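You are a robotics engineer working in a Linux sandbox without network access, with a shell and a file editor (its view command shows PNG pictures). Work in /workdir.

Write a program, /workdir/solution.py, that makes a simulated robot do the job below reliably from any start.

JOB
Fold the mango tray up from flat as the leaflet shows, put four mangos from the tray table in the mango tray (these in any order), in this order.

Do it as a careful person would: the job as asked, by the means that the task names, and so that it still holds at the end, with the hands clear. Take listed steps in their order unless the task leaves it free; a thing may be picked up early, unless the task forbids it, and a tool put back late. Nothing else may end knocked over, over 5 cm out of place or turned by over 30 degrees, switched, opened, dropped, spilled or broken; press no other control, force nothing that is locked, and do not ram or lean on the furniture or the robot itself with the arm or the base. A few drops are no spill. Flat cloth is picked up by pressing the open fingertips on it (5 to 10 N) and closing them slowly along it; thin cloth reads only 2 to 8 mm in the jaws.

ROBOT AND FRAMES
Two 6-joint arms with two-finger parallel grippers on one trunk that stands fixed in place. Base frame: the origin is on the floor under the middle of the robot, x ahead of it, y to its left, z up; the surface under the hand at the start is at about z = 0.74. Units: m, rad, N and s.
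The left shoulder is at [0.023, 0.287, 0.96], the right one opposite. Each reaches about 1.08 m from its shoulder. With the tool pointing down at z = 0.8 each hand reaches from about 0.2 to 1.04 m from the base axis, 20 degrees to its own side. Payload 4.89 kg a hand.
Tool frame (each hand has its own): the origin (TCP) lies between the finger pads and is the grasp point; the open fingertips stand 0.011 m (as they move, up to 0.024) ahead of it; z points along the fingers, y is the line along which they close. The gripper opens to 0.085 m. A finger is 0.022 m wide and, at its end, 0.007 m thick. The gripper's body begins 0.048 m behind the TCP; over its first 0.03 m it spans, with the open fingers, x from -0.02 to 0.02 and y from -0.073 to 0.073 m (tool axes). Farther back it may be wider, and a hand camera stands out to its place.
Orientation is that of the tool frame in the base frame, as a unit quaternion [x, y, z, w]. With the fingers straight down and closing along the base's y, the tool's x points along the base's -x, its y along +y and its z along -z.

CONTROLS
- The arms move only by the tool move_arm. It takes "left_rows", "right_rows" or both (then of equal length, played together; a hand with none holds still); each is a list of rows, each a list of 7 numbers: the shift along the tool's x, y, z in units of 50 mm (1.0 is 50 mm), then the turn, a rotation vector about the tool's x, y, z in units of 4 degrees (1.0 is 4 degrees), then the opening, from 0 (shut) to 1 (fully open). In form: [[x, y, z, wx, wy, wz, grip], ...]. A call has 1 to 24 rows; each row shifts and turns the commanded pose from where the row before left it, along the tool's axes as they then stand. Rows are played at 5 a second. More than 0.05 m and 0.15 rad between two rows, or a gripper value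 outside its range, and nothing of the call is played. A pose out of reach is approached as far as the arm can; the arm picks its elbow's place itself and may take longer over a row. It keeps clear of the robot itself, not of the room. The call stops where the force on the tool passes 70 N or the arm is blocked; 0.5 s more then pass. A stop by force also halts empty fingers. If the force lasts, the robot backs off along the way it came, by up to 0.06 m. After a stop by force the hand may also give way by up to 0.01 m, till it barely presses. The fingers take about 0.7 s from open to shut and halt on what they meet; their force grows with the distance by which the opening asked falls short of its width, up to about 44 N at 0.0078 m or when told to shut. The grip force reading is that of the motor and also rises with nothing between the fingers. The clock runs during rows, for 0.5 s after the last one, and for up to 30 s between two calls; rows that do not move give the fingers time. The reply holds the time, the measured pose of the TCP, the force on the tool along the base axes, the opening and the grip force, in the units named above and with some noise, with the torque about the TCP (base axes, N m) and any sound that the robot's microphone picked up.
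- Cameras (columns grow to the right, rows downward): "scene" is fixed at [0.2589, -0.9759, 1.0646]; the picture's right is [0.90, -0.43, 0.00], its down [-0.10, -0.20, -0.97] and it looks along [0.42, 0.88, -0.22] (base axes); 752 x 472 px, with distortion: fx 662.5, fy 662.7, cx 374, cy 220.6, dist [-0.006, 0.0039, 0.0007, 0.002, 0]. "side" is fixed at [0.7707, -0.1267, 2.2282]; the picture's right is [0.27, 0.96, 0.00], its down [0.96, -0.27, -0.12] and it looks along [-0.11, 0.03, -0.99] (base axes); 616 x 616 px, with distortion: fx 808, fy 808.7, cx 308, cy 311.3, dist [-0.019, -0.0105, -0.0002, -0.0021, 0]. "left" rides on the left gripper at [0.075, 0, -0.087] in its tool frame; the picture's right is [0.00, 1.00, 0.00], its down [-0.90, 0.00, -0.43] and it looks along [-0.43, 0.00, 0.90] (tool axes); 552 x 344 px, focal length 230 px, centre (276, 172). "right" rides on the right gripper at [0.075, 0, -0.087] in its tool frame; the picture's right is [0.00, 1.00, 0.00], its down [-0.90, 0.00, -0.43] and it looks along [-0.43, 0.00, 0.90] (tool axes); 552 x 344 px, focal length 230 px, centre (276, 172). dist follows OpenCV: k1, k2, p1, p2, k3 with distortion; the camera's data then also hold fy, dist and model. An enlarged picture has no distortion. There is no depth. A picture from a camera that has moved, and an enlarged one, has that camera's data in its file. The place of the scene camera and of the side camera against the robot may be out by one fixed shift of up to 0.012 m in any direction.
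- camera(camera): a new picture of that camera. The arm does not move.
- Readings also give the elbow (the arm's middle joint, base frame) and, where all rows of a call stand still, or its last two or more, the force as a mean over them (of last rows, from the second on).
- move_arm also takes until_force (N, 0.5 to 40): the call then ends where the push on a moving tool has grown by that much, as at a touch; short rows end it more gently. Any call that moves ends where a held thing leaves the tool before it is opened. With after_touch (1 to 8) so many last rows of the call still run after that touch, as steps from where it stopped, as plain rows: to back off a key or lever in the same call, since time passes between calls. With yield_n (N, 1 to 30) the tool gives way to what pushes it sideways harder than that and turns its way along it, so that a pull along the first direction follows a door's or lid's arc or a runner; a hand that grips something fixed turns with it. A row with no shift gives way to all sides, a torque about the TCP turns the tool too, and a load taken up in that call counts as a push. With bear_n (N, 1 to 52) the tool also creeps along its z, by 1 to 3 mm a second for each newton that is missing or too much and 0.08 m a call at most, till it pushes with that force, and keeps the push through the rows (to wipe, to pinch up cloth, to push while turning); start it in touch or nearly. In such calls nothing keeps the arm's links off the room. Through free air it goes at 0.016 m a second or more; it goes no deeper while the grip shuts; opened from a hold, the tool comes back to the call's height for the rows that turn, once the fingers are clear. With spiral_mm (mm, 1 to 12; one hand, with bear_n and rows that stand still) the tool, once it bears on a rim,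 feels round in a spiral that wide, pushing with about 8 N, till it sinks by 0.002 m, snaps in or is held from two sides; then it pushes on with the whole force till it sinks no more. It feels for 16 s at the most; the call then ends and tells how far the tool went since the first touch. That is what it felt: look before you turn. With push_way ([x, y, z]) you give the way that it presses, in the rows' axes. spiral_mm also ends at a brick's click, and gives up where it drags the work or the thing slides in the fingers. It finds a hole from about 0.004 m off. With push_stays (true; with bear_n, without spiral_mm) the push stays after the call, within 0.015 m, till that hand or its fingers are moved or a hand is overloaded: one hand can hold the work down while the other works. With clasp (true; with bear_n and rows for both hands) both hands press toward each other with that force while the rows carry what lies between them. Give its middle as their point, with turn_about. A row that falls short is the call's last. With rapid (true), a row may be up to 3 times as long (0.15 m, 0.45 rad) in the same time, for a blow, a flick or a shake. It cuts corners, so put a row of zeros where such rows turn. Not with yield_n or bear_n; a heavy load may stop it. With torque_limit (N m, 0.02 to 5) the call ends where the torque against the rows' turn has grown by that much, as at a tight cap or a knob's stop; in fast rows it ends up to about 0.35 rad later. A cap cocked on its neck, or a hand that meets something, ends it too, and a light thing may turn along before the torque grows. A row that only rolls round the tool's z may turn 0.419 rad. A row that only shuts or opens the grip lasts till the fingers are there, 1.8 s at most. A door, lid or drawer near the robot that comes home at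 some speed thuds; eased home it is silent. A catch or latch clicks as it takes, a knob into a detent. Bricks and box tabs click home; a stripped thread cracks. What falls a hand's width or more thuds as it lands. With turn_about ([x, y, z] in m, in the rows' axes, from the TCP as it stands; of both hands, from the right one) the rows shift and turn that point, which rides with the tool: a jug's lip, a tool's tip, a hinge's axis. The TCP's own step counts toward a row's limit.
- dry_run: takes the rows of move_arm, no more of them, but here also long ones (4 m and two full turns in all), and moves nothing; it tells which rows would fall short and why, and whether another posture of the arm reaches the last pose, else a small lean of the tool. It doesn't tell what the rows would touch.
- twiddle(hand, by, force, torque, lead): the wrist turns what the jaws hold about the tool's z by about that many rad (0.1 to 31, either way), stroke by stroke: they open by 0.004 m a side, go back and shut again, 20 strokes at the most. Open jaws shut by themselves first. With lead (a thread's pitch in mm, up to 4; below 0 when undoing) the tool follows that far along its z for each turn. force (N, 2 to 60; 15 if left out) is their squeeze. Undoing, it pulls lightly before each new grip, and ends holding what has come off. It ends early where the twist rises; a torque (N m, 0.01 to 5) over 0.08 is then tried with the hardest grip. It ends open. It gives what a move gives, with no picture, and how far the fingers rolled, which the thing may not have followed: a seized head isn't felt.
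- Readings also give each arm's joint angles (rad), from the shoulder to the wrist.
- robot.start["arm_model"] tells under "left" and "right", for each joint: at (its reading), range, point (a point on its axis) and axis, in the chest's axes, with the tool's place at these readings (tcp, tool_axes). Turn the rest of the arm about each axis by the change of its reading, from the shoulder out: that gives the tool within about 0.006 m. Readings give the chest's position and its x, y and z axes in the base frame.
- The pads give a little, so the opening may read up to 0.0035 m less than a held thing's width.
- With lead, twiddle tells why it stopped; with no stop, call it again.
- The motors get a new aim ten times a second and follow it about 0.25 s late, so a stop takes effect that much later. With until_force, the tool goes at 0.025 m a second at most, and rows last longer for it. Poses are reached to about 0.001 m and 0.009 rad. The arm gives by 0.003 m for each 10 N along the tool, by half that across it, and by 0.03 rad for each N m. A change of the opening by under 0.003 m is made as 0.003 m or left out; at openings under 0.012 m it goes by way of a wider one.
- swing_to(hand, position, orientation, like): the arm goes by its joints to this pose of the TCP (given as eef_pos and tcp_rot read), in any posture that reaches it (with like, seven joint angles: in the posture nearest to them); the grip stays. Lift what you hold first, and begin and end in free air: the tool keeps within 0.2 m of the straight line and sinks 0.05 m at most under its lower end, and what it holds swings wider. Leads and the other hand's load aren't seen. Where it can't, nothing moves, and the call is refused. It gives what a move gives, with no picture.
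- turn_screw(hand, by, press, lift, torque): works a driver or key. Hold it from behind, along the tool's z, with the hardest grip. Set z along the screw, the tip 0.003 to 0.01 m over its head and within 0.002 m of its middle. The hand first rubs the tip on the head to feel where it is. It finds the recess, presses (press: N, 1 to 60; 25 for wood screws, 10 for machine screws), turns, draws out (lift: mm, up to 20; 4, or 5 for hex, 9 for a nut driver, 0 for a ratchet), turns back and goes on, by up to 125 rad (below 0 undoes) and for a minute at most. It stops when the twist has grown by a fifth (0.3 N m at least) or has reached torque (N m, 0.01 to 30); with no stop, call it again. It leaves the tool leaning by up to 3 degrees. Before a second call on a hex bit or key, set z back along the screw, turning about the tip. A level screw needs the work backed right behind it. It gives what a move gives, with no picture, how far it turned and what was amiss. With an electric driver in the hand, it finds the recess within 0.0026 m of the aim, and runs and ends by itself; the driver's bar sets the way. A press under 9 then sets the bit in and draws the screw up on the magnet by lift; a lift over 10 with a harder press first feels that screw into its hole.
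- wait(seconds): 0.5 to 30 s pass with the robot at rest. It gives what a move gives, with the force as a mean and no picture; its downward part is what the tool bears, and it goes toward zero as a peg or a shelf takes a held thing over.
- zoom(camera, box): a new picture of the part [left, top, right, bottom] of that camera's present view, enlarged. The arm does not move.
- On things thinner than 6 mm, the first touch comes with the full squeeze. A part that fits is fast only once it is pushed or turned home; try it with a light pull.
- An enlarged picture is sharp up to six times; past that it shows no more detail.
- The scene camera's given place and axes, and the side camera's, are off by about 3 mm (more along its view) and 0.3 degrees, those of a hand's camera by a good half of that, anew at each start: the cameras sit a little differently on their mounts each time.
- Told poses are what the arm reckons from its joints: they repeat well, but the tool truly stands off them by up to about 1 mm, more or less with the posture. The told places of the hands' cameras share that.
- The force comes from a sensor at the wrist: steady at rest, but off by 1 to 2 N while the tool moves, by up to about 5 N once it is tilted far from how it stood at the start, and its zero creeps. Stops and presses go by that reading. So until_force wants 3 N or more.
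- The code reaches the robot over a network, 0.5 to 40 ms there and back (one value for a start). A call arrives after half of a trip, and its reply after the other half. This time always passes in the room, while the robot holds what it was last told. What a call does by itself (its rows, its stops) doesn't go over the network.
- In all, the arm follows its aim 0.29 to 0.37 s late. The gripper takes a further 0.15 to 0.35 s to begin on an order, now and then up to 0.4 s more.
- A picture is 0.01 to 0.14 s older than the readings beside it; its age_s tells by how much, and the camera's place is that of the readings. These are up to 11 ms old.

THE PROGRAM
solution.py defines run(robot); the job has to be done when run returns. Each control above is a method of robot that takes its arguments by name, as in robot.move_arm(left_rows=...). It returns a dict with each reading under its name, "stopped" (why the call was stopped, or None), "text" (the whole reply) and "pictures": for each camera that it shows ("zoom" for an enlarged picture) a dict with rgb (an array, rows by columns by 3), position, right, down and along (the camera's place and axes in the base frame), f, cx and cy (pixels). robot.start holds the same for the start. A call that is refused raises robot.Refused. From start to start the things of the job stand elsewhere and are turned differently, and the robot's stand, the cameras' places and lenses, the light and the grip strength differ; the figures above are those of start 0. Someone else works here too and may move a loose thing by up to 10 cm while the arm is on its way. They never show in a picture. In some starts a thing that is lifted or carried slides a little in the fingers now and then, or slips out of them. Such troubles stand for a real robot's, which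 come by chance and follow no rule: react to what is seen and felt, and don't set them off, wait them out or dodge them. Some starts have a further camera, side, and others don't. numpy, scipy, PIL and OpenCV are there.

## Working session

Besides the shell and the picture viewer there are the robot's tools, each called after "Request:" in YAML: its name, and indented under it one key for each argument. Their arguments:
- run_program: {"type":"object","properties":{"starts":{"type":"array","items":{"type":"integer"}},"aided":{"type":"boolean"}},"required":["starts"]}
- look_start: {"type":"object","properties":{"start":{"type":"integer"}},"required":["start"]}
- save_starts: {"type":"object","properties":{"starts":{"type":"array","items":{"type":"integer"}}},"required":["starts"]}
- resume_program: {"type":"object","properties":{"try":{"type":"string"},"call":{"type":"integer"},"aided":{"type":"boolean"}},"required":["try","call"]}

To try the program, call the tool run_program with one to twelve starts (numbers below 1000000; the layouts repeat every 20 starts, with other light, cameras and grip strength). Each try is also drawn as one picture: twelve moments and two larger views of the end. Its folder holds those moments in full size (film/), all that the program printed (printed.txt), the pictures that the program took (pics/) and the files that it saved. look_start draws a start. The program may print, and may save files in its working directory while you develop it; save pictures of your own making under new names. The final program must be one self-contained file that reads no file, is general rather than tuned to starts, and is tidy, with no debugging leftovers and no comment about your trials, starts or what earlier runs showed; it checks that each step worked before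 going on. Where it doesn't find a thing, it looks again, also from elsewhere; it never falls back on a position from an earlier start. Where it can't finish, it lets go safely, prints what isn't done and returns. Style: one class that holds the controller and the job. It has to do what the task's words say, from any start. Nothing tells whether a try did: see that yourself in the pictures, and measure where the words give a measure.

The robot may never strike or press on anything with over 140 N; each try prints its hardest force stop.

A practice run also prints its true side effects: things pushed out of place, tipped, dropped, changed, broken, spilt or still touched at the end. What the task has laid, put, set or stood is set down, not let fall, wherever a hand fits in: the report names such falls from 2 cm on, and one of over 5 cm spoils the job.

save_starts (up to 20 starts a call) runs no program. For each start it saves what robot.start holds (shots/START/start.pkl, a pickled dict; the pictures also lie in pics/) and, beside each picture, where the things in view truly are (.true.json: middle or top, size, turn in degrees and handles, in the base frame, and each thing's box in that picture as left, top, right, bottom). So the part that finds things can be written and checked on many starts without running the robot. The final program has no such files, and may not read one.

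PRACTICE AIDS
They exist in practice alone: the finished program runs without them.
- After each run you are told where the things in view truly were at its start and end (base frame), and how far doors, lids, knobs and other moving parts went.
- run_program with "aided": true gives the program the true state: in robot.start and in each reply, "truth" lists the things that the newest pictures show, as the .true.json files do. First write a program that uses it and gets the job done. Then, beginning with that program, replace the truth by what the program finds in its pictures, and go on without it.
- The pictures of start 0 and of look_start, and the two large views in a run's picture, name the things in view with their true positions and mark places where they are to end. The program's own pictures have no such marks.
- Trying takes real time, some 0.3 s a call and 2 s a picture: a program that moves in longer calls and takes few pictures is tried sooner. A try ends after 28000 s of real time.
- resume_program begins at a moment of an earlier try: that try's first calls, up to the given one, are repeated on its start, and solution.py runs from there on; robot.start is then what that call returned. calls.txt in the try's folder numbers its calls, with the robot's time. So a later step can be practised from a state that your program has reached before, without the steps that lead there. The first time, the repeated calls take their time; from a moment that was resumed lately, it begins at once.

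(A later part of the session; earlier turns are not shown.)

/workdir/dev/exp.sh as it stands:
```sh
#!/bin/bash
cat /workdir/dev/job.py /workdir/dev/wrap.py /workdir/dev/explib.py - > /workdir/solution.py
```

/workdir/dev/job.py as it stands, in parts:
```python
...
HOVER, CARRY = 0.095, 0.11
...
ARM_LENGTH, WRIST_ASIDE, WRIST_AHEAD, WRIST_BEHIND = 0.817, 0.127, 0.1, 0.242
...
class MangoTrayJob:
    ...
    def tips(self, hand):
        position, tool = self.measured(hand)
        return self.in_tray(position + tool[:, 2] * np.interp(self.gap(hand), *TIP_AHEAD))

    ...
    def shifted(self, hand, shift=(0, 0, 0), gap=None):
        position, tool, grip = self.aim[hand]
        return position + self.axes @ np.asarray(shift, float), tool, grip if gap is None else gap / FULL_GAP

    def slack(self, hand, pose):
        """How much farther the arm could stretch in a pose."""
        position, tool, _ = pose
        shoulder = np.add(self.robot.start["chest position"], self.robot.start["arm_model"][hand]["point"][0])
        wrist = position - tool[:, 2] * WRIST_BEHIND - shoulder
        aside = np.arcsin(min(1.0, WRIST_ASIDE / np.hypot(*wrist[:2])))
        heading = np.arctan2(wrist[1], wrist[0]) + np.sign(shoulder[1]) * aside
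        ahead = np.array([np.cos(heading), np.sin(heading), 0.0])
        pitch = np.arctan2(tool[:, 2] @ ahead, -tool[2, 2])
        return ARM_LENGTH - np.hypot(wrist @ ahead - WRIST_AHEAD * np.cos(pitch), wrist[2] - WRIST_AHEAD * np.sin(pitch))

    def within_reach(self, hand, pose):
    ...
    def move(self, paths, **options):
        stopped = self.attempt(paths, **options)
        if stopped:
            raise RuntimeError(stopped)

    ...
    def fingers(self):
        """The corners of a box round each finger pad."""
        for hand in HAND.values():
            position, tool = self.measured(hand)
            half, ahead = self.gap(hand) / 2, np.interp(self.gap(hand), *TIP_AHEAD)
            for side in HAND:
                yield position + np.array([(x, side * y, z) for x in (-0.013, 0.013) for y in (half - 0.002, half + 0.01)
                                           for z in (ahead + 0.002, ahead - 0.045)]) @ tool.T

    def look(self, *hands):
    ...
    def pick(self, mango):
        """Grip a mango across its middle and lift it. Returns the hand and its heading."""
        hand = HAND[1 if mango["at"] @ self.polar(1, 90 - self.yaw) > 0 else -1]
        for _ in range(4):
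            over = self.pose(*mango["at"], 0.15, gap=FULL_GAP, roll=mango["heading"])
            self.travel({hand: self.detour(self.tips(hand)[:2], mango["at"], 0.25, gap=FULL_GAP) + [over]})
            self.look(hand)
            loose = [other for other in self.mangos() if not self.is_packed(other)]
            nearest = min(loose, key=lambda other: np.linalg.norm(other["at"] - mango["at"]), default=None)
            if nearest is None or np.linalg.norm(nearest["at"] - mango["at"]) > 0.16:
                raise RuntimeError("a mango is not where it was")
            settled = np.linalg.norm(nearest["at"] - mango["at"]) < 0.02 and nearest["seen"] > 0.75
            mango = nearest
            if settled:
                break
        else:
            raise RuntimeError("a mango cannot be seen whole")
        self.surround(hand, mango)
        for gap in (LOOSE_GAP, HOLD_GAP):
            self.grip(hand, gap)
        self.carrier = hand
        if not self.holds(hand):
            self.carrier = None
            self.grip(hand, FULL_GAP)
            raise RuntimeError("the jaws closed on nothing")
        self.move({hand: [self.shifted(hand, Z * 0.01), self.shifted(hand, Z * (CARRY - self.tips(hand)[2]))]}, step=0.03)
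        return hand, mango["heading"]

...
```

```bash
cd /workdir; python3 - <<'E'
s=open('dev/job.py').read()
def rep(a,b):
    global s
    assert s.count(a)==1,(a,s.count(a)); s=s.replace(a,b)
rep("""        return ARM_LENGTH - np.hypot(wrist @ ahead - WRIST_AHEAD * np.cos(pitch), wrist[2] - WRIST_AHEAD * np.sin(pitch))
""","""        out, up = wrist @ ahead - WRIST_AHEAD * np.cos(pitch), wrist[2] - WRIST_AHEAD * np.sin(pitch)
        return ARM_LENGTH - np.hypot(out, up)
""")
rep("""                yield position + np.array([(x, side * y, z) for x in (-0.013, 0.013) for y in (half - 0.002, half + 0.01)
                                           for z in (ahead + 0.002, ahead - 0.045)]) @ tool.T
""","""                corners = [(x, side * y, z) for x in (-0.013, 0.013) for y in (half - 0.002, half + 0.01)
                           for z in (ahead + 0.002, ahead - 0.045)]
                yield position + np.array(corners) @ tool.T
""")
rep("""        self.move({hand: [self.shifted(hand, Z * 0.01), self.shifted(hand, Z * (CARRY - self.tips(hand)[2]))]}, step=0.03)
""","""        self.move({hand: [self.shifted(hand, Z * rise) for rise in (0.01, CARRY - self.tips(hand)[2])]}, step=0.03)
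""")
open('dev/job.py','w').write(s)
E
awk 'length>120' dev/job.py; cp dev/job.py dev/job_v6.py; cp dev/job.py solution.py; python3 -c "import ast;ast.parse(open('/workdir/solution.py').read())"; md5sum solution.py
```

```text
a6958abbdfff71de06e0398281838eab  solution.py
```

Request:
run_program:
  starts: [2001,2023,2044,2067,2089,2112,2136,2159,2165,2182,2217,2234]

```text
start 2001: the program ran to its end; ended at 408 s after 245 calls; force stops 0; side effects: none; picture: runs/060_start2001/film.png
truly, at the start (base frame, m): mango tray middle [0.58, 0.04, 0.741], turned 70.0 degrees; mango middle [0.69, -0.366, 0.765], turned 3.0 degrees; mango tray inside top [0.577, 0.042, 0.743], turned 70.0 degrees; mango middle [0.687, 0.398, 0.765], turned -21.0 degrees; mango middle [0.521, -0.361, 0.765], turned 14.0 degrees; mango middle [0.501, 0.413, 0.765], turned -44.0 degrees; mango tray left inner wall middle [0.49, -0.202, 0.741], turned to 0.0 degrees (shut 90.0, open 0.0); mango tray left wall top middle [0.503, -0.167, 0.741], turned to 0.0 degrees (shut 90.0, open 0.0); mango tray left outer wall middle [0.517, -0.131, 0.741], turned to 0.0 degrees (shut 90.0, open 0.0); mango tray left front ear middle [0.621, -0.166, 0.741], turned to 0.0 degrees (shut 90.0, open 0.0); mango tray left back ear middle [0.415, -0.09, 0.741], turned to 0.0 degrees (shut 90.0, open 0.0); mango tray right back ear middle [0.54, 0.247, 0.741], turned to 0.0 degrees (shut 90.0, open 0.0); mango tray right outer wall middle [0.644, 0.212, 0.741], turned to 0.0 degrees (shut 90.0, open 0.0); mango tray back wall middle [0.476, 0.079, 0.741], turned to 0.0 degrees (shut 90.0, open 0.0); mango tray right wall top middle [0.657, 0.248, 0.741], turned to 0.0 degrees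 (shut 90.0, open 0.0); mango tray right inner wall middle [0.67, 0.282, 0.741], turned to 0.0 degrees (shut 90.0, open 0.0)
truly, at the end (base frame, m): mango tray middle [0.585, 0.041, 0.741], turned 68.0 degrees; mango middle [0.622, 0.144, 0.768], turned -20.0 degrees; mango tray inside top [0.582, 0.042, 0.743], turned 68.0 degrees; mango middle [0.536, -0.057, 0.769], turned -26.0 degrees; mango middle [0.602, 0.088, 0.768], turned -17.0 degrees; mango middle [0.574, 0.014, 0.768], turned -21.0 degrees; mango tray left wall top middle [0.53, -0.094, 0.811], turned to 83.7 degrees (shut 90.0, open 0.0); mango tray right wall top middle [0.641, 0.175, 0.811], turned to 88.3 degrees (shut 90.0, open 0.0); mango tray left inner wall middle [0.531, -0.09, 0.777], turned to 95.7 degrees (shut 90.0, open 0.0); mango tray left outer wall middle [0.529, -0.097, 0.776], turned to 89.6 degrees (shut 90.0, open 0.0); mango tray left front ear middle [0.569, -0.11, 0.775], turned to 89.6 degrees (shut 90.0, open 0.0); mango tray left back ear middle [0.491, -0.078, 0.775], turned to 89.6 degrees (shut 90.0, open 0.0); mango tray right back ear middle [0.602, 0.191, 0.775], turned to 89.6 degrees (shut 90.0, open 0.0); mango tray right inner wall middle [0.639, 0.171, 0.777], turned to 91.1 degrees (shut 90.0, open 0.0); mango tray right outer wall middle [0.642, 0.178, 0.776], turned to 89.6 degrees (shut 90.0, open 0.0); mango tray back wall middle [0.514, 0.07, 0.776], turned to 89.2 degrees (shut 90.0, open 0.0)
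truly, parts that move: mango tray left inner wall turns from 90 (shut) to 0 (open) degrees: 0 at the start, 0 to 138 on the way, 95.7 at the end; mango tray left wall top turns from 90 (shut) to 0 (open) degrees: 0 at the start, -0.3 to 84.8 on the way, 83.7 at the end; mango tray left outer wall turns from 90 (shut) to 0 (open) degrees: 0 at the start, -0.5 to 90.4 on the way, 89.6 at the end; mango tray left front ear turns from 90 (shut) to 0 (open) degrees: 0 at the start, -78.8 to 90.1 on the way, 89.6 at the end; mango tray left back ear turns from 90 (shut) to 0 (open) degrees: 0 at the start, -76.9 to 90.1 on the way, 89.6 at the end; mango tray right back ear turns from 90 (shut) to 0 (open) degrees: 0 at the start, -76.9 to 90 on the way, 89.6 at the end; mango tray right outer wall turns from 90 (shut) to 0 (open) degrees: 0 at the start, 0 to 90.4 on the way, 89.6 at the end; mango tray back wall turns from 90 (shut) to 0 (open) degrees: 0 at the start, 0 to 161.5 on the way, 89.2 at the end
The tray is folded and holds four mangos.

start 2023: the program ran to its end; ended at 416 s after 265 calls; force stops 0; side effects: none; picture: runs/060_start2023/film.png
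truly, at the start (base frame, m): mango tray middle [0.68, 0.048, 0.741], turned -95.0 degrees; mango middle [0.898, 0.335, 0.765], turned 13.0 degrees; mango tray inside top [0.684, 0.048, 0.743], turned -95.0 degrees; mango middle [0.624, 0.394, 0.765], turned -23.0 degrees; mango middle [0.923, -0.288, 0.765], turned -28.0 degrees; mango middle [0.602, -0.387, 0.765], turned 20.0 degrees; mango tray left front ear middle [0.587, 0.238, 0.741], turned to 0.0 degrees (shut 90.0, open 0.0); mango tray left wall top middle [0.7, 0.268, 0.741], turned to 0.0 degrees (shut 90.0, open 0.0); mango tray left outer wall middle [0.697, 0.231, 0.741], turned to 0.0 degrees (shut 90.0, open 0.0); mango tray left inner wall middle [0.704, 0.306, 0.741], turned to 0.0 degrees (shut 90.0, open 0.0); mango tray right inner wall middle [0.656, -0.209, 0.741], turned to 0.0 degrees (shut 90.0, open 0.0); mango tray right wall top middle [0.66, -0.171, 0.741], turned to 0.0 degrees (shut 90.0, open 0.0); mango tray right outer wall middle [0.663, -0.134, 0.741], turned to 0.0 degrees (shut 90.0, open 0.0); mango tray right back ear middle [0.773, -0.141, 0.741], turned to 0.0 degrees (shut 90.0, open 0.0); mango tray right front ear middle [0.554, -0.121, 0.741], turned to 0.0 degrees (shut 90.0, open 0.0); mango tray front wall middle [0.569, 0.059, 0.741], turned to 0.0 degrees (shut 90.0, open 0.0)
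truly, at the end (base frame, m): mango tray middle [0.683, 0.05, 0.741], turned -97.0 degrees; mango middle [0.696, 0.158, 0.769], turned -3.0 degrees; mango tray inside top [0.687, 0.05, 0.743], turned -97.0 degrees; mango middle [0.667, -0.058, 0.769], turned -9.0 degrees; mango middle [0.688, 0.101, 0.768], turned -5.0 degrees; mango middle [0.674, 0.02, 0.768], turned -5.0 degrees; mango tray right wall top middle [0.666, -0.094, 0.811], turned to 89.8 degrees (shut 90.0, open 0.0); mango tray left wall top middle [0.699, 0.195, 0.81], turned to 92.7 degrees (shut 90.0, open 0.0); mango tray right inner wall middle [0.667, -0.09, 0.776], turned to 89.6 degrees (shut 90.0, open 0.0); mango tray right outer wall middle [0.666, -0.097, 0.776], turned to 89.6 degrees (shut 90.0, open 0.0); mango tray right front ear middle [0.624, -0.089, 0.775], turned to 89.6 degrees (shut 90.0, open 0.0); mango tray left front ear middle [0.658, 0.199, 0.775], turned to 89.6 degrees (shut 90.0, open 0.0); mango tray left inner wall middle [0.699, 0.191, 0.776], turned to 86.7 degrees (shut 90.0, open 0.0); mango tray left outer wall middle [0.7, 0.198, 0.776], turned to 89.6 degrees (shut 90.0, open 0.0); mango tray right back ear middle [0.708, -0.099, 0.775], turned to 89.6 degrees (shut 90.0, open 0.0); mango tray left back ear middle [0.741, 0.19, 0.775], turned to 89.6 degrees (shut 90.0, open 0.0)
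truly, parts that move: mango tray left front ear turns from 90 (shut) to 0 (open) degrees: 0 at the start, -78.8 to 90 on the way, 89.6 at the end; mango tray left wall top turns from 90 (shut) to 0 (open) degrees: 0 at the start, -0.2 to 94.2 on the way, 92.7 at the end; mango tray left outer wall turns from 90 (shut) to 0 (open) degrees: 0 at the start, 0 to 90.4 on the way, 89.6 at the end; mango tray left inner wall turns from 90 (shut) to 0 (open) degrees: 0 at the start, 0 to 128.6 on the way, 86.7 at the end; mango tray right inner wall turns from 90 (shut) to 0 (open) degrees: 0 at the start, 0 to 136.2 on the way, 89.6 at the end; mango tray right wall top turns from 90 (shut) to 0 (open) degrees: 0 at the start, -0.3 to 91.4 on the way, 89.8 at the end; mango tray right outer wall turns from 90 (shut) to 0 (open) degrees: 0 at the start, -0.1 to 90.4 on the way, 89.6 at the end; mango tray right back ear turns from 90 (shut) to 0 (open) degrees: 0 at the start, -77.6 to 90 on the way, 89.6 at the end
The tray is folded and holds four mangos.

start 2044: the program ran to its end; ended at 451 s after 279 calls; force stops 0; side effects: none; picture: runs/060_start2044/film.png
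truly, at the start (base frame, m): mango tray middle [0.63, 0.074, 0.741], turned 113.0 degrees; mango middle [0.523, -0.344, 0.765], turned 33.0 degrees; mango tray inside top [0.627, 0.073, 0.743], turned 113.0 degrees; mango middle [0.688, -0.3, 0.765], turned -35.0 degrees; mango middle [0.735, 0.329, 0.765], turned -11.0 degrees; mango middle [0.521, 0.442, 0.765], turned -5.0 degrees; mango tray left back ear middle [0.599, -0.134, 0.741], turned to 0.0 degrees (shut 90.0, open 0.0); mango tray left wall top middle [0.716, -0.129, 0.741], turned to 0.0 degrees (shut 90.0, open 0.0); mango tray left inner wall middle [0.731, -0.164, 0.741], turned to 0.0 degrees (shut 90.0, open 0.0); mango tray left outer wall middle [0.702, -0.094, 0.741], turned to 0.0 degrees (shut 90.0, open 0.0); mango tray right front ear middle [0.661, 0.283, 0.741], turned to 0.0 degrees (shut 90.0, open 0.0); mango tray right inner wall middle [0.53, 0.312, 0.741], turned to 0.0 degrees (shut 90.0, open 0.0); mango tray right wall top middle [0.544, 0.278, 0.741], turned to 0.0 degrees (shut 90.0, open 0.0); mango tray left front ear middle [0.801, -0.049, 0.741], turned to 0.0 degrees (shut 90.0, open 0.0); mango tray right outer wall middle [0.559, 0.243, 0.741], turned to 0.0 degrees (shut 90.0, open 0.0); mango tray back wall middle [0.528, 0.031, 0.741], turned to 0.0 degrees (shut 90.0, open 0.0)
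truly, at the end (base frame, m): mango tray middle [0.637, 0.071, 0.741], turned 112.0 degrees; mango middle [0.591, 0.169, 0.769], turned 27.0 degrees; mango tray inside top [0.633, 0.069, 0.743], turned 112.0 degrees; mango middle [0.677, -0.032, 0.769], turned 24.0 degrees; mango middle [0.612, 0.113, 0.769], turned 26.0 degrees; mango middle [0.643, 0.039, 0.768], turned 25.0 degrees; mango tray right wall top middle [0.581, 0.205, 0.811], turned to 88.9 degrees (shut 90.0, open 0.0); mango tray left wall top middle [0.692, -0.064, 0.811], turned to 87.6 degrees (shut 90.0, open 0.0); mango tray right inner wall middle [0.583, 0.201, 0.777], turned to 90.5 degrees (shut 90.0, open 0.0); mango tray right outer wall middle [0.58, 0.208, 0.776], turned to 89.6 degrees (shut 90.0, open 0.0); mango tray right front ear middle [0.62, 0.221, 0.775], turned to 89.6 degrees (shut 90.0, open 0.0); mango tray right back ear middle [0.542, 0.189, 0.775], turned to 89.6 degrees (shut 90.0, open 0.0); mango tray left back ear middle [0.653, -0.08, 0.775], turned to 89.6 degrees (shut 90.0, open 0.0); mango tray left inner wall middle [0.691, -0.06, 0.777], turned to 91.8 degrees (shut 90.0, open 0.0); mango tray left outer wall middle [0.693, -0.067, 0.776], turned to 89.6 degrees (shut 90.0, open 0.0); mango tray back wall middle [0.566, 0.041, 0.776], turned to 89.3 degrees (shut 90.0, open 0.0)
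truly, parts that move: mango tray left back ear turns from 90 (shut) to 0 (open) degrees: 0 at the start, -78.9 to 90 on the way, 89.6 at the end; mango tray left wall top turns from 90 (shut) to 0 (open) degrees: 0 at the start, -0.3 to 90.2 on the way, 87.6 at the end; mango tray left inner wall turns from 90 (shut) to 0 (open) degrees: 0 at the start, 0 to 138.8 on the way, 91.8 at the end; mango tray left outer wall turns from 90 (shut) to 0 (open) degrees: 0 at the start, 0 to 90.4 on the way, 89.6 at the end; mango tray right front ear turns from 90 (shut) to 0 (open) degrees: 0 at the start, -78.8 to 90 on the way, 89.6 at the end; mango tray right inner wall turns from 90 (shut) to 0 (open) degrees: 0 at the start, 0 to 132.9 on the way, 90.5 at the end; mango tray right wall top turns from 90 (shut) to 0 (open) degrees: 0 at the start, -0.5 to 90.4 on the way, 88.9 at the end; mango tray left front ear turns from 90 (shut) to 0 (open) degrees: 0 at the start, -78.8 to 90 on the way, 89.6 at the end
The tray is folded and holds four mangos.

start 2067: the program ran to its end; ended at 417 s after 256 calls; force stops 0; side effects: none; picture: runs/060_start2067/film.png
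truly, at the start (base frame, m): mango tray middle [0.618, -0.008, 0.741], turned -69.0 degrees; mango middle [0.525, 0.337, 0.765], turned -3.0 degrees; mango tray inside top [0.622, -0.006, 0.743], turned -69.0 degrees; mango middle [0.721, -0.381, 0.765], turned 11.0 degrees; mango middle [0.539, -0.357, 0.765], turned 19.0 degrees; mango middle [0.808, 0.328, 0.765], turned -32.0 degrees; mango tray left outer wall middle [0.552, 0.163, 0.741], turned to 0.0 degrees (shut 90.0, open 0.0); mango tray left wall top middle [0.538, 0.198, 0.741], turned to 0.0 degrees (shut 90.0, open 0.0); mango tray left inner wall middle [0.525, 0.233, 0.741], turned to 0.0 degrees (shut 90.0, open 0.0); mango tray left front ear middle [0.451, 0.12, 0.741], turned to 0.0 degrees (shut 90.0, open 0.0); mango tray right front ear middle [0.582, -0.215, 0.741], turned to 0.0 degrees (shut 90.0, open 0.0); mango tray left back ear middle [0.655, 0.2, 0.741], turned to 0.0 degrees (shut 90.0, open 0.0); mango tray front wall middle [0.515, -0.048, 0.741], turned to 0.0 degrees (shut 90.0, open 0.0); mango tray right outer wall middle [0.685, -0.178, 0.741], turned to 0.0 degrees (shut 90.0, open 0.0); mango tray right wall top middle [0.699, -0.213, 0.741], turned to 0.0 degrees (shut 90.0, open 0.0); mango tray right inner wall middle [0.712, -0.248, 0.741], turned to 0.0 degrees (shut 90.0, open 0.0)
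truly, at the end (base frame, m): mango tray middle [0.62, -0.01, 0.741], turned -68.0 degrees; mango middle [0.578, 0.089, 0.768], turned 26.0 degrees; mango tray inside top [0.624, -0.008, 0.743], turned -68.0 degrees; mango middle [0.654, -0.115, 0.769], turned 19.0 degrees; mango middle [0.6, 0.036, 0.768], turned 23.0 degrees; mango middle [0.63, -0.043, 0.768], turned 23.0 degrees; mango tray left wall top middle [0.567, 0.125, 0.811], turned to 89.2 degrees (shut 90.0, open 0.0); mango tray right wall top middle [0.674, -0.145, 0.811], turned to 87.5 degrees (shut 90.0, open 0.0); mango tray left inner wall middle [0.568, 0.122, 0.777], turned to 90.2 degrees (shut 90.0, open 0.0); mango tray left outer wall middle [0.566, 0.128, 0.776], turned to 89.6 degrees (shut 90.0, open 0.0); mango tray left back ear middle [0.606, 0.141, 0.775], turned to 89.6 degrees (shut 90.0, open 0.0); mango tray left front ear middle [0.528, 0.11, 0.775], turned to 89.6 degrees (shut 90.0, open 0.0); mango tray right front ear middle [0.635, -0.16, 0.775], turned to 89.6 degrees (shut 90.0, open 0.0); mango tray right inner wall middle [0.672, -0.141, 0.777], turned to 91.9 degrees (shut 90.0, open 0.0); mango tray right outer wall middle [0.675, -0.148, 0.776], turned to 89.6 degrees (shut 90.0, open 0.0); mango tray front wall middle [0.549, -0.038, 0.776], turned to 89.3 degrees (shut 90.0, open 0.0)
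truly, parts that move: mango tray left outer wall turns from 90 (shut) to 0 (open) degrees: 0 at the start, 0 to 90.4 on the way, 89.6 at the end; mango tray left wall top turns from 90 (shut) to 0 (open) degrees: 0 at the start, -0.2 to 90.6 on the way, 89.2 at the end; mango tray left inner wall turns from 90 (shut) to 0 (open) degrees: 0 at the start, 0 to 122 on the way, 90.2 at the end; mango tray left front ear turns from 90 (shut) to 0 (open) degrees: 0 at the start, -74.5 to 90.5 on the way, 89.6 at the end; mango tray right front ear turns from 90 (shut) to 0 (open) degrees: 0 at the start, -74.5 to 90.1 on the way, 89.6 at the end; mango tray left back ear turns from 90 (shut) to 0 (open) degrees: 0 at the start, -78.8 to 90.6 on the way, 89.6 at the end; mango tray front wall turns from 90 (shut) to 0 (open) degrees: 0 at the start, 0 to 161.1 on the way, 89.3 at the end; mango tray right outer wall turns from 90 (shut) to 0 (open) degrees: 0 at the start, -0.5 to 90.4 on the way, 89.6 at the end
The tray is folded and holds four mangos.

start 2089: the program ran to its end; ended at 453 s after 288 calls; force stops 0; side effects: none; picture: runs/060_start2089/film.png
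truly, at the start (base frame, m): mango tray middle [0.613, 0.007, 0.741], turned -65.0 degrees; mango middle [0.607, -0.433, 0.765], turned 3.0 degrees; mango tray inside top [0.616, 0.009, 0.743], turned -65.0 degrees; mango middle [0.701, 0.311, 0.765], turned -17.0 degrees; mango middle [0.831, -0.351, 0.765], turned -30.0 degrees; mango middle [0.545, 0.372, 0.765], turned -5.0 degrees; mango tray right inner wall middle [0.724, -0.226, 0.741], turned to 0.0 degrees (shut 90.0, open 0.0); mango tray right wall top middle [0.708, -0.192, 0.741], turned to 0.0 degrees (shut 90.0, open 0.0); mango tray right outer wall middle [0.691, -0.158, 0.741], turned to 0.0 degrees (shut 90.0, open 0.0); mango tray right front ear middle [0.591, -0.202, 0.741], turned to 0.0 degrees (shut 90.0, open 0.0); mango tray left back ear middle [0.634, 0.217, 0.741], turned to 0.0 degrees (shut 90.0, open 0.0); mango tray right back ear middle [0.789, -0.108, 0.741], turned to 0.0 degrees (shut 90.0, open 0.0); mango tray left inner wall middle [0.501, 0.24, 0.741], turned to 0.0 degrees (shut 90.0, open 0.0); mango tray left wall top middle [0.518, 0.207, 0.741], turned to 0.0 degrees (shut 90.0, open 0.0); mango tray left outer wall middle [0.534, 0.172, 0.741], turned to 0.0 degrees (shut 90.0, open 0.0); mango tray front wall middle [0.512, -0.041, 0.741], turned to 0.0 degrees (shut 90.0, open 0.0)
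truly, at the end (base frame, m): mango tray middle [0.62, 0.003, 0.741], turned -64.0 degrees; mango middle [0.569, 0.099, 0.768], turned 35.0 degrees; mango tray inside top [0.624, 0.005, 0.743], turned -64.0 degrees; mango middle [0.667, -0.097, 0.769], turned 27.0 degrees; mango middle [0.598, 0.049, 0.769], turned 27.0 degrees; mango middle [0.629, -0.033, 0.768], turned 27.0 degrees; mango tray left wall top middle [0.556, 0.134, 0.81], turned to 91.2 degrees (shut 90.0, open 0.0); mango tray right wall top middle [0.684, -0.127, 0.811], turned to 89.3 degrees (shut 90.0, open 0.0); mango tray left inner wall middle [0.558, 0.13, 0.776], turned to 88.2 degrees (shut 90.0, open 0.0); mango tray left outer wall middle [0.554, 0.137, 0.776], turned to 89.6 degrees (shut 90.0, open 0.0); mango tray left back ear middle [0.594, 0.152, 0.775], turned to 89.6 degrees (shut 90.0, open 0.0); mango tray right front ear middle [0.647, -0.145, 0.775], turned to 89.6 degrees (shut 90.0, open 0.0); mango tray left front ear middle [0.518, 0.115, 0.775], turned to 89.6 degrees (shut 90.0, open 0.0); mango tray front wall middle [0.551, -0.031, 0.776], turned to 89.3 degrees (shut 90.0, open 0.0); mango tray right inner wall middle [0.683, -0.123, 0.777], turned to 90.1 degrees (shut 90.0, open 0.0); mango tray right outer wall middle [0.686, -0.13, 0.776], turned to 89.6 degrees (shut 90.0, open 0.0)
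truly, parts that move: mango tray right inner wall turns from 90 (shut) to 0 (open) degrees: 0 at the start, 0 to 138.9 on the way, 90.1 at the end; mango tray right wall top turns from 90 (shut) to 0 (open) degrees: 0 at the start, -0.5 to 92.7 on the way, 89.3 at the end; mango tray right outer wall turns from 90 (shut) to 0 (open) degrees: 0 at the start, -0.7 to 90.4 on the way, 89.6 at the end; mango tray right front ear turns from 90 (shut) to 0 (open) degrees: 0 at the start, -78.9 to 90 on the way, 89.6 at the end; mango tray left back ear turns from 90 (shut) to 0 (open) degrees: 0 at the start, -78.8 to 90 on the way, 89.6 at the end; mango tray right back ear turns from 90 (shut) to 0 (open) degrees: 0 at the start, -78.8 to 90 on the way, 89.6 at the end; mango tray left inner wall turns from 90 (shut) to 0 (open) degrees: 0 at the start, 0 to 131.9 on the way, 88.2 at the end; mango tray left wall top turns from 90 (shut) to 0 (open) degrees: 0 at the start, -0.4 to 93 on the way, 91.2 at the end
Folding the right ears: a mango is not where it was.
Folding the right ears: a mango is not where it was.
Folding the right ears: a mango is not where it was.
Folding the right ears: a mango is not where it was.
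The tray is folded and holds four mangos.

start 2112: the program ran to its end; ended at 441 s after 271 calls; force stops 0; side effects: none; picture: runs/060_start2112/film.png
truly, at the start (base frame, m): mango tray middle [0.698, 0.149, 0.741], turned -80.0 degrees; mango middle [0.8, 0.519, 0.765], turned -15.0 degrees; mango tray inside top [0.702, 0.15, 0.743], turned -80.0 degrees; mango middle [0.588, 0.483, 0.765], turned -7.0 degrees; mango middle [0.865, -0.222, 0.765], turned -7.0 degrees; mango middle [0.646, -0.316, 0.765], turned 19.0 degrees; mango tray right front ear middle [0.623, -0.047, 0.741], turned to 0.0 degrees (shut 90.0, open 0.0); mango tray left inner wall middle [0.652, 0.403, 0.741], turned to 0.0 degrees (shut 90.0, open 0.0); mango tray left wall top middle [0.659, 0.367, 0.741], turned to 0.0 degrees (shut 90.0, open 0.0); mango tray right inner wall middle [0.745, -0.105, 0.741], turned to 0.0 degrees (shut 90.0, open 0.0); mango tray right wall top middle [0.738, -0.068, 0.741], turned to 0.0 degrees (shut 90.0, open 0.0); mango tray left outer wall middle [0.666, 0.329, 0.741], turned to 0.0 degrees (shut 90.0, open 0.0); mango tray right outer wall middle [0.731, -0.031, 0.741], turned to 0.0 degrees (shut 90.0, open 0.0); mango tray left front ear middle [0.558, 0.307, 0.741], turned to 0.0 degrees (shut 90.0, open 0.0); mango tray left back ear middle [0.774, 0.346, 0.741], turned to 0.0 degrees (shut 90.0, open 0.0); mango tray front wall middle [0.589, 0.129, 0.741], turned to 0.0 degrees (shut 90.0, open 0.0)
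truly, at the end (base frame, m): mango tray middle [0.706, 0.152, 0.741], turned -79.0 degrees; mango middle [0.693, 0.199, 0.769], turned 13.0 degrees; mango tray inside top [0.71, 0.153, 0.743], turned -79.0 degrees; mango middle [0.684, 0.258, 0.769], turned 13.0 degrees; mango middle [0.727, 0.043, 0.769], turned 16.0 degrees; mango middle [0.708, 0.121, 0.768], turned 13.0 degrees; mango tray left wall top middle [0.677, 0.294, 0.81], turned to 90.5 degrees (shut 90.0, open 0.0); mango tray right wall top middle [0.734, 0.009, 0.811], turned to 85.3 degrees (shut 90.0, open 0.0); mango tray left inner wall middle [0.678, 0.291, 0.776], turned to 88.9 degrees (shut 90.0, open 0.0); mango tray left outer wall middle [0.677, 0.298, 0.776], turned to 89.6 degrees (shut 90.0, open 0.0); mango tray left front ear middle [0.636, 0.286, 0.775], turned to 89.6 degrees (shut 90.0, open 0.0); mango tray right front ear middle [0.693, 0.001, 0.775], turned to 89.6 degrees (shut 90.0, open 0.0); mango tray left back ear middle [0.719, 0.302, 0.775], turned to 89.6 degrees (shut 90.0, open 0.0); mango tray right inner wall middle [0.733, 0.013, 0.777], turned to 94.1 degrees (shut 90.0, open 0.0); mango tray right outer wall middle [0.734, 0.006, 0.776], turned to 89.6 degrees (shut 90.0, open 0.0); mango tray right back ear middle [0.775, 0.018, 0.775], turned to 89.6 degrees (shut 90.0, open 0.0)
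truly, parts that move: mango tray right front ear turns from 90 (shut) to 0 (open) degrees: 0 at the start, -75.3 to 90 on the way, 89.6 at the end; mango tray left inner wall turns from 90 (shut) to 0 (open) degrees: 0 at the start, 0 to 122.3 on the way, 88.9 at the end; mango tray left wall top turns from 90 (shut) to 0 (open) degrees: 0 at the start, -0.4 to 92.1 on the way, 90.5 at the end; mango tray right inner wall turns from 90 (shut) to 0 (open) degrees: 0 at the start, 0 to 138.3 on the way, 94.1 at the end; mango tray right wall top turns from 90 (shut) to 0 (open) degrees: 0 at the start, -0.5 to 87.5 on the way, 85.3 at the end; mango tray left outer wall turns from 90 (shut) to 0 (open) degrees: 0 at the start, 0 to 90.4 on the way, 89.6 at the end; mango tray right outer wall turns from 90 (shut) to 0 (open) degrees: 0 at the start, 0 to 90.4 on the way, 89.6 at the end; mango tray left front ear turns from 90 (shut) to 0 (open) degrees: 0 at the start, -75.3 to 90.2 on the way, 89.6 at the end
The tray is folded and holds four mangos.

start 2136: the program ran to its end; ended at 440 s after 272 calls; force stops 0; side effects: none; picture: runs/060_start2136/film.png
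truly, at the start (base frame, m): mango tray middle [0.587, -0.048, 0.741], turned -85.0 degrees; mango middle [0.525, 0.259, 0.765], turned -5.0 degrees; mango tray inside top [0.591, -0.048, 0.743], turned -85.0 degrees; mango middle [0.729, -0.432, 0.765], turned -42.0 degrees; mango middle [0.751, 0.351, 0.765], turned 21.0 degrees; mango middle [0.522, -0.429, 0.765], turned -21.0 degrees; mango tray left back ear middle [0.681, 0.141, 0.741], turned to 0.0 degrees (shut 90.0, open 0.0); mango tray left wall top middle [0.568, 0.172, 0.741], turned to 0.0 degrees (shut 90.0, open 0.0); mango tray left inner wall middle [0.565, 0.209, 0.741], turned to 0.0 degrees (shut 90.0, open 0.0); mango tray left outer wall middle [0.572, 0.134, 0.741], turned to 0.0 degrees (shut 90.0, open 0.0); mango tray left front ear middle [0.463, 0.122, 0.741], turned to 0.0 degrees (shut 90.0, open 0.0); mango tray right inner wall middle [0.61, -0.305, 0.741], turned to 0.0 degrees (shut 90.0, open 0.0); mango tray back wall middle [0.698, -0.038, 0.741], turned to 0.0 degrees (shut 90.0, open 0.0); mango tray right wall top middle [0.607, -0.268, 0.741], turned to 0.0 degrees (shut 90.0, open 0.0); mango tray right outer wall middle [0.603, -0.23, 0.741], turned to 0.0 degrees (shut 90.0, open 0.0); leaflet middle [0.935, 0.022, 0.873], turned -109.0 degrees
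truly, at the end (base frame, m): mango tray middle [0.594, -0.047, 0.741], turned -85.0 degrees; mango middle [0.581, 0.06, 0.769], turned 7.0 degrees; mango tray inside top [0.598, -0.047, 0.743], turned -85.0 degrees; mango middle [0.597, -0.158, 0.768], turned 5.0 degrees; mango middle [0.599, -0.098, 0.769], turned 4.0 degrees; mango middle [0.591, -0.019, 0.768], turned 4.0 degrees; mango tray left wall top middle [0.582, 0.097, 0.811], turned to 88.2 degrees (shut 90.0, open 0.0); mango tray right wall top middle [0.607, -0.192, 0.811], turned to 87.7 degrees (shut 90.0, open 0.0); mango tray right front ear middle [0.565, -0.196, 0.775], turned to 89.6 degrees (shut 90.0, open 0.0); mango tray left inner wall middle [0.582, 0.094, 0.777], turned to 91.2 degrees (shut 90.0, open 0.0); mango tray left front ear middle [0.54, 0.094, 0.775], turned to 89.6 degrees (shut 90.0, open 0.0); mango tray left outer wall middle [0.582, 0.101, 0.776], turned to 89.6 degrees (shut 90.0, open 0.0); mango tray right inner wall middle [0.606, -0.188, 0.777], turned to 91.7 degrees (shut 90.0, open 0.0); mango tray right outer wall middle [0.607, -0.195, 0.776], turned to 89.6 degrees (shut 90.0, open 0.0); mango tray left back ear middle [0.624, 0.101, 0.775], turned to 89.6 degrees (shut 90.0, open 0.0); mango tray right back ear middle [0.649, -0.188, 0.775], turned to 89.6 degrees (shut 90.0, open 0.0)
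truly, parts that move: mango tray left back ear turns from 90 (shut) to 0 (open) degrees: 0 at the start, -78.9 to 90 on the way, 89.6 at the end; mango tray left wall top turns from 90 (shut) to 0 (open) degrees: 0 at the start, -0.3 to 89.9 on the way, 88.2 at the end; mango tray left inner wall turns from 90 (shut) to 0 (open) degrees: 0 at the start, 0 to 123.9 on the way, 91.2 at the end; mango tray left outer wall turns from 90 (shut) to 0 (open) degrees: 0 at the start, 0 to 90.5 on the way, 89.6 at the end; mango tray left front ear turns from 90 (shut) to 0 (open) degrees: 0 at the start, -75.9 to 90 on the way, 89.6 at the end; mango tray right inner wall turns from 90 (shut) to 0 (open) degrees: 0 at the start, 0 to 136.8 on the way, 91.7 at the end; mango tray back wall turns from 90 (shut) to 0 (open) degrees: 0 at the start, 0 to 161.8 on the way, 89.2 at the end; mango tray right wall top turns from 90 (shut) to 0 (open) degrees: 0 at the start, -0.2 to 88.7 on the way, 87.7 at the end
The tray is folded and holds four mangos.

start 2159: the program ran to its end; ended at 476 s after 292 calls; force stops 0; side effects: none; picture: runs/060_start2159/film.png
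truly, at the start (base frame, m): mango tray middle [0.712, 0.093, 0.741], turned -113.0 degrees; mango middle [0.793, -0.2, 0.765], turned -3.0 degrees; mango tray inside top [0.716, 0.092, 0.743], turned -113.0 degrees; mango middle [0.773, 0.478, 0.765], turned 32.0 degrees; mango middle [0.63, -0.304, 0.765], turned 16.0 degrees; mango middle [0.592, 0.393, 0.765], turned -3.0 degrees; mango tray left front ear middle [0.68, 0.302, 0.741], turned to 0.0 degrees (shut 90.0, open 0.0); mango tray right inner wall middle [0.612, -0.145, 0.741], turned to 0.0 degrees (shut 90.0, open 0.0); mango tray right wall top middle [0.627, -0.11, 0.741], turned to 0.0 degrees (shut 90.0, open 0.0); mango tray left inner wall middle [0.812, 0.331, 0.741], turned to 0.0 degrees (shut 90.0, open 0.0); mango tray right back ear middle [0.744, -0.115, 0.741], turned to 0.0 degrees (shut 90.0, open 0.0); mango tray left wall top middle [0.797, 0.297, 0.741], turned to 0.0 degrees (shut 90.0, open 0.0); mango tray right outer wall middle [0.641, -0.076, 0.741], turned to 0.0 degrees (shut 90.0, open 0.0); mango tray left outer wall middle [0.783, 0.262, 0.741], turned to 0.0 degrees (shut 90.0, open 0.0); mango tray right front ear middle [0.541, -0.03, 0.741], turned to 0.0 degrees (shut 90.0, open 0.0); mango tray front wall middle [0.61, 0.136, 0.741], turned to 0.0 degrees (shut 90.0, open 0.0)
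truly, at the end (base frame, m): mango tray middle [0.713, 0.09, 0.741], turned -114.0 degrees; mango middle [0.668, -0.011, 0.769], turned -20.0 degrees; mango tray inside top [0.717, 0.089, 0.743], turned -114.0 degrees; mango middle [0.751, 0.19, 0.769], turned -18.0 degrees; mango middle [0.73, 0.137, 0.768], turned -22.0 degrees; mango middle [0.694, 0.064, 0.768], turned -22.0 degrees; mango tray right wall top middle [0.655, -0.043, 0.811], turned to 90.2 degrees (shut 90.0, open 0.0); mango tray left wall top middle [0.771, 0.224, 0.811], turned to 87.8 degrees (shut 90.0, open 0.0); mango tray right inner wall middle [0.656, -0.039, 0.776], turned to 89.2 degrees (shut 90.0, open 0.0); mango tray right outer wall middle [0.654, -0.046, 0.776], turned to 89.6 degrees (shut 90.0, open 0.0); mango tray right back ear middle [0.693, -0.059, 0.775], turned to 89.6 degrees (shut 90.0, open 0.0); mango tray left front ear middle [0.732, 0.24, 0.775], turned to 89.6 degrees (shut 90.0, open 0.0); mango tray right front ear middle [0.616, -0.026, 0.775], turned to 89.6 degrees (shut 90.0, open 0.0); mango tray left inner wall middle [0.769, 0.22, 0.777], turned to 91.6 degrees (shut 90.0, open 0.0); mango tray left outer wall middle [0.772, 0.227, 0.776], turned to 89.6 degrees (shut 90.0, open 0.0); mango tray front wall middle [0.642, 0.121, 0.776], turned to 89.3 degrees (shut 90.0, open 0.0)
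truly, parts that move: mango tray left front ear turns from 90 (shut) to 0 (open) degrees: 0 at the start, -74 to 90 on the way, 89.6 at the end; mango tray right inner wall turns from 90 (shut) to 0 (open) degrees: 0 at the start, 0 to 137.6 on the way, 89.2 at the end; mango tray right wall top turns from 90 (shut) to 0 (open) degrees: 0 at the start, -0.3 to 93 on the way, 90.2 at the end; mango tray left inner wall turns from 90 (shut) to 0 (open) degrees: 0 at the start, 0 to 124.1 on the way, 91.6 at the end; mango tray right back ear turns from 90 (shut) to 0 (open) degrees: 0 at the start, -77.7 to 90.1 on the way, 89.6 at the end; mango tray left wall top turns from 90 (shut) to 0 (open) degrees: 0 at the start, -0.6 to 89.3 on the way, 87.8 at the end; mango tray right outer wall turns from 90 (shut) to 0 (open) degrees: 0 at the start, 0 to 90.4 on the way, 89.6 at the end; mango tray left outer wall turns from 90 (shut) to 0 (open) degrees: 0 at the start, 0 to 90.4 on the way, 89.6 at the end
Folding the right end wall: a mango is not where it was.
The tray is folded and holds four mangos.

start 2165: the program ran to its end; ended at 403 s after 250 calls; force stops 0; side effects: none; picture: runs/060_start2165/film.png
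truly, at the start (base frame, m): mango tray middle [0.706, 0.069, 0.741], turned -64.0 degrees; mango middle [0.78, -0.311, 0.765], turned 25.0 degrees; mango tray inside top [0.709, 0.071, 0.743], turned -64.0 degrees; mango middle [0.573, -0.32, 0.765], turned -14.0 degrees; mango middle [0.559, 0.42, 0.765], turned -28.0 degrees; mango middle [0.772, 0.482, 0.765], turned -15.0 degrees; mango tray right front ear middle [0.685, -0.14, 0.741], turned to 0.0 degrees (shut 90.0, open 0.0); mango tray front wall middle [0.606, 0.021, 0.741], turned to 0.0 degrees (shut 90.0, open 0.0); mango tray right outer wall middle [0.785, -0.095, 0.741], turned to 0.0 degrees (shut 90.0, open 0.0); mango tray right wall top middle [0.802, -0.129, 0.741], turned to 0.0 degrees (shut 90.0, open 0.0); mango tray right inner wall middle [0.818, -0.163, 0.741], turned to 0.0 degrees (shut 90.0, open 0.0); mango tray left inner wall middle [0.594, 0.302, 0.741], turned to 0.0 degrees (shut 90.0, open 0.0); mango tray left wall top middle [0.61, 0.268, 0.741], turned to 0.0 degrees (shut 90.0, open 0.0); mango tray left outer wall middle [0.626, 0.234, 0.741], turned to 0.0 degrees (shut 90.0, open 0.0); mango tray left front ear middle [0.529, 0.184, 0.741], turned to 0.0 degrees (shut 90.0, open 0.0); mango tray left back ear middle [0.726, 0.279, 0.741], turned to 0.0 degrees (shut 90.0, open 0.0)
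truly, at the end (base frame, m): mango tray middle [0.712, 0.072, 0.741], turned -63.0 degrees; mango middle [0.659, 0.167, 0.768], turned 31.0 degrees; mango tray inside top [0.716, 0.074, 0.743], turned -63.0 degrees; mango middle [0.758, -0.028, 0.769], turned 26.0 degrees; mango middle [0.687, 0.115, 0.769], turned 28.0 degrees; mango middle [0.721, 0.04, 0.768], turned 28.0 degrees; mango tray left wall top middle [0.647, 0.201, 0.811], turned to 87.3 degrees (shut 90.0, open 0.0); mango tray right wall top middle [0.778, -0.058, 0.811], turned to 89.4 degrees (shut 90.0, open 0.0); mango tray left inner wall middle [0.648, 0.198, 0.777], turned to 92.1 degrees (shut 90.0, open 0.0); mango tray left outer wall middle [0.645, 0.204, 0.776], turned to 89.6 degrees (shut 90.0, open 0.0); mango tray left back ear middle [0.684, 0.22, 0.775], turned to 89.6 degrees (shut 90.0, open 0.0); mango tray right front ear middle [0.74, -0.077, 0.775], turned to 89.6 degrees (shut 90.0, open 0.0); mango tray left front ear middle [0.609, 0.182, 0.775], turned to 89.6 degrees (shut 90.0, open 0.0); mango tray front wall middle [0.643, 0.037, 0.776], turned to 89.3 degrees (shut 90.0, open 0.0); mango tray right inner wall middle [0.776, -0.054, 0.777], turned to 90.0 degrees (shut 90.0, open 0.0); mango tray right outer wall middle [0.779, -0.061, 0.776], turned to 89.6 degrees (shut 90.0, open 0.0)
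truly, parts that move: mango tray right front ear turns from 90 (shut) to 0 (open) degrees: 0 at the start, -74.2 to 90 on the way, 89.6 at the end; mango tray front wall turns from 90 (shut) to 0 (open) degrees: 0 at the start, 0 to 161.4 on the way, 89.3 at the end; mango tray right outer wall turns from 90 (shut) to 0 (open) degrees: 0 at the start, 0 to 90.5 on the way, 89.6 at the end; mango tray right wall top turns from 90 (shut) to 0 (open) degrees: 0 at the start, -0.2 to 90.6 on the way, 89.4 at the end; mango tray right inner wall turns from 90 (shut) to 0 (open) degrees: 0 at the start, 0 to 136.7 on the way, 90 at the end; mango tray left inner wall turns from 90 (shut) to 0 (open) degrees: 0 at the start, 0 to 120.7 on the way, 92.1 at the end; mango tray left wall top turns from 90 (shut) to 0 (open) degrees: 0 at the start, -0.3 to 88.7 on the way, 87.3 at the end; mango tray left outer wall turns from 90 (shut) to 0 (open) degrees: 0 at the start, 0 to 90.4 on the way, 89.6 at the end
The tray is folded and holds four mangos.

start 2182: the program ran to its end; ended at 518 s after 335 calls; force stops 0; side effects: none; picture: runs/060_start2182/film.png
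truly, at the start (base frame, m): mango tray middle [0.759, 0.056, 0.741], turned -83.0 degrees; mango middle [0.628, -0.215, 0.765], turned 2.0 degrees; mango tray inside top [0.763, 0.057, 0.743], turned -83.0 degrees; mango middle [0.654, 0.41, 0.765], turned -12.0 degrees; mango middle [0.91, -0.231, 0.765], turned -33.0 degrees; mango middle [0.836, 0.372, 0.765], turned 12.0 degrees; mango tray right front ear middle [0.673, -0.136, 0.741], turned to 0.0 degrees (shut 90.0, open 0.0); mango tray right outer wall middle [0.782, -0.125, 0.741], turned to 0.0 degrees (shut 90.0, open 0.0); mango tray right wall top middle [0.787, -0.163, 0.741], turned to 0.0 degrees (shut 90.0, open 0.0); mango tray right inner wall middle [0.792, -0.2, 0.741], turned to 0.0 degrees (shut 90.0, open 0.0); mango tray left front ear middle [0.627, 0.221, 0.741], turned to 0.0 degrees (shut 90.0, open 0.0); mango tray front wall middle [0.648, 0.042, 0.741], turned to 0.0 degrees (shut 90.0, open 0.0); mango tray right back ear middle [0.891, -0.108, 0.741], turned to 0.0 degrees (shut 90.0, open 0.0); mango tray left wall top middle [0.73, 0.275, 0.741], turned to 0.0 degrees (shut 90.0, open 0.0); mango tray left outer wall middle [0.735, 0.238, 0.741], turned to 0.0 degrees (shut 90.0, open 0.0); mango tray left inner wall middle [0.725, 0.312, 0.741], turned to 0.0 degrees (shut 90.0, open 0.0)
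truly, at the end (base frame, m): mango tray middle [0.756, 0.057, 0.741], turned -82.0 degrees; mango middle [0.737, 0.163, 0.769], turned 10.0 degrees; mango tray inside top [0.76, 0.057, 0.743], turned -82.0 degrees; mango middle [0.76, 0.005, 0.769], turned 6.0 degrees; mango middle [0.75, 0.082, 0.768], turned 9.0 degrees; mango middle [0.761, -0.055, 0.768], turned 9.0 degrees; mango tray left wall top middle [0.737, 0.201, 0.81], turned to 91.8 degrees (shut 90.0, open 0.0); mango tray right wall top middle [0.775, -0.087, 0.811], turned to 89.0 degrees (shut 90.0, open 0.0); mango tray right front ear middle [0.734, -0.093, 0.775], turned to 89.6 degrees (shut 90.0, open 0.0); mango tray left inner wall middle [0.737, 0.197, 0.776], turned to 87.6 degrees (shut 90.0, open 0.0); mango tray left outer wall middle [0.737, 0.204, 0.776], turned to 89.6 degrees (shut 90.0, open 0.0); mango tray left front ear middle [0.695, 0.195, 0.775], turned to 89.6 degrees (shut 90.0, open 0.0); mango tray right inner wall middle [0.775, -0.083, 0.777], turned to 90.4 degrees (shut 90.0, open 0.0); mango tray right outer wall middle [0.776, -0.091, 0.776], turned to 89.6 degrees (shut 90.0, open 0.0); mango tray left back ear middle [0.779, 0.206, 0.775], turned to 89.6 degrees (shut 90.0, open 0.0); mango tray right back ear middle [0.817, -0.082, 0.775], turned to 89.6 degrees (shut 90.0, open 0.0)
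truly, parts that move: mango tray right front ear turns from 90 (shut) to 0 (open) degrees: 0 at the start, -75.2 to 90.1 on the way, 89.6 at the end; mango tray right outer wall turns from 90 (shut) to 0 (open) degrees: 0 at the start, -0.3 to 90.4 on the way, 89.6 at the end; mango tray right wall top turns from 90 (shut) to 0 (open) degrees: 0 at the start, -0.3 to 90.2 on the way, 89 at the end; mango tray right inner wall turns from 90 (shut) to 0 (open) degrees: 0 at the start, 0 to 138.7 on the way, 90.4 at the end; mango tray left front ear turns from 90 (shut) to 0 (open) degrees: 0 at the start, -75.2 to 90.2 on the way, 89.6 at the end; mango tray front wall turns from 90 (shut) to 0 (open) degrees: 0 at the start, 0 to 161.4 on the way, 89.3 at the end; mango tray right back ear turns from 90 (shut) to 0 (open) degrees: 0 at the start, -77.2 to 90.1 on the way, 89.6 at the end; mango tray left wall top turns from 90 (shut) to 0 (open) degrees: 0 at the start, -0.3 to 93.9 on the way, 91.8 at the end
The tray is folded and holds four mangos.

start 2217: the program ran to its end; ended at 415 s after 260 calls; force stops 0; side effects: none; picture: runs/060_start2217/film.png
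truly, at the start (base frame, m): mango tray middle [0.738, -0.074, 0.741], turned 81.0 degrees; mango middle [0.646, -0.464, 0.765], turned 42.0 degrees; mango tray inside top [0.734, -0.074, 0.743], turned 81.0 degrees; mango middle [0.652, 0.293, 0.765], turned 0.0 degrees; mango middle [0.922, 0.196, 0.765], turned 31.0 degrees; mango middle [0.836, -0.448, 0.765], turned -12.0 degrees; mango tray left back ear middle [0.602, -0.235, 0.741], turned to 0.0 degrees (shut 90.0, open 0.0); mango tray right back ear middle [0.657, 0.12, 0.741], turned to 0.0 degrees (shut 90.0, open 0.0); mango tray left inner wall middle [0.698, -0.329, 0.741], turned to 0.0 degrees (shut 90.0, open 0.0); mango tray left wall top middle [0.704, -0.293, 0.741], turned to 0.0 degrees (shut 90.0, open 0.0); mango tray left outer wall middle [0.71, -0.255, 0.741], turned to 0.0 degrees (shut 90.0, open 0.0); mango tray back wall middle [0.628, -0.057, 0.741], turned to 0.0 degrees (shut 90.0, open 0.0); mango tray right outer wall middle [0.766, 0.107, 0.741], turned to 0.0 degrees (shut 90.0, open 0.0); mango tray right wall top middle [0.772, 0.144, 0.741], turned to 0.0 degrees (shut 90.0, open 0.0); mango tray right inner wall middle [0.778, 0.181, 0.741], turned to 0.0 degrees (shut 90.0, open 0.0); mango tray left front ear middle [0.819, -0.269, 0.741], turned to 0.0 degrees (shut 90.0, open 0.0)
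truly, at the end (base frame, m): mango tray middle [0.743, -0.074, 0.741], turned 81.0 degrees; mango middle [0.76, 0.034, 0.769], turned -1.0 degrees; mango tray inside top [0.739, -0.073, 0.743], turned 81.0 degrees; mango middle [0.723, -0.181, 0.769], turned -11.0 degrees; mango middle [0.753, -0.022, 0.768], turned -10.0 degrees; mango middle [0.732, -0.099, 0.768], turned -7.0 degrees; mango tray left wall top middle [0.72, -0.217, 0.811], turned to 86.8 degrees (shut 90.0, open 0.0); mango tray right wall top middle [0.767, 0.07, 0.811], turned to 88.6 degrees (shut 90.0, open 0.0); mango tray left inner wall middle [0.721, -0.213, 0.777], turned to 92.6 degrees (shut 90.0, open 0.0); mango tray left outer wall middle [0.72, -0.22, 0.776], turned to 89.6 degrees (shut 90.0, open 0.0); mango tray left back ear middle [0.679, -0.21, 0.775], turned to 89.6 degrees (shut 90.0, open 0.0); mango tray right back ear middle [0.725, 0.076, 0.775], turned to 89.6 degrees (shut 90.0, open 0.0); mango tray right inner wall middle [0.766, 0.066, 0.777], turned to 90.8 degrees (shut 90.0, open 0.0); mango tray left front ear middle [0.762, -0.224, 0.775], turned to 89.6 degrees (shut 90.0, open 0.0); mango tray right outer wall middle [0.767, 0.073, 0.776], turned to 89.6 degrees (shut 90.0, open 0.0); mango tray right front ear middle [0.808, 0.063, 0.775], turned to 89.6 degrees (shut 90.0, open 0.0)
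truly, parts that move: mango tray left back ear turns from 90 (shut) to 0 (open) degrees: 0 at the start, -78.3 to 90.1 on the way, 89.6 at the end; mango tray right back ear turns from 90 (shut) to 0 (open) degrees: 0 at the start, -78.3 to 90 on the way, 89.6 at the end; mango tray left inner wall turns from 90 (shut) to 0 (open) degrees: 0 at the start, 0 to 139.6 on the way, 92.6 at the end; mango tray left wall top turns from 90 (shut) to 0 (open) degrees: 0 at the start, -0.5 to 87.9 on the way, 86.8 at the end; mango tray left outer wall turns from 90 (shut) to 0 (open) degrees: 0 at the start, -0.2 to 90.4 on the way, 89.6 at the end; mango tray back wall turns from 90 (shut) to 0 (open) degrees: 0 at the start, 0 to 161.5 on the way, 89.3 at the end; mango tray right outer wall turns from 90 (shut) to 0 (open) degrees: 0 at the start, 0 to 90.4 on the way, 89.6 at the end; mango tray right wall top turns from 90 (shut) to 0 (open) degrees: 0 at the start, -0.3 to 90 on the way, 88.6 at the end
The tray is folded and holds four mangos.

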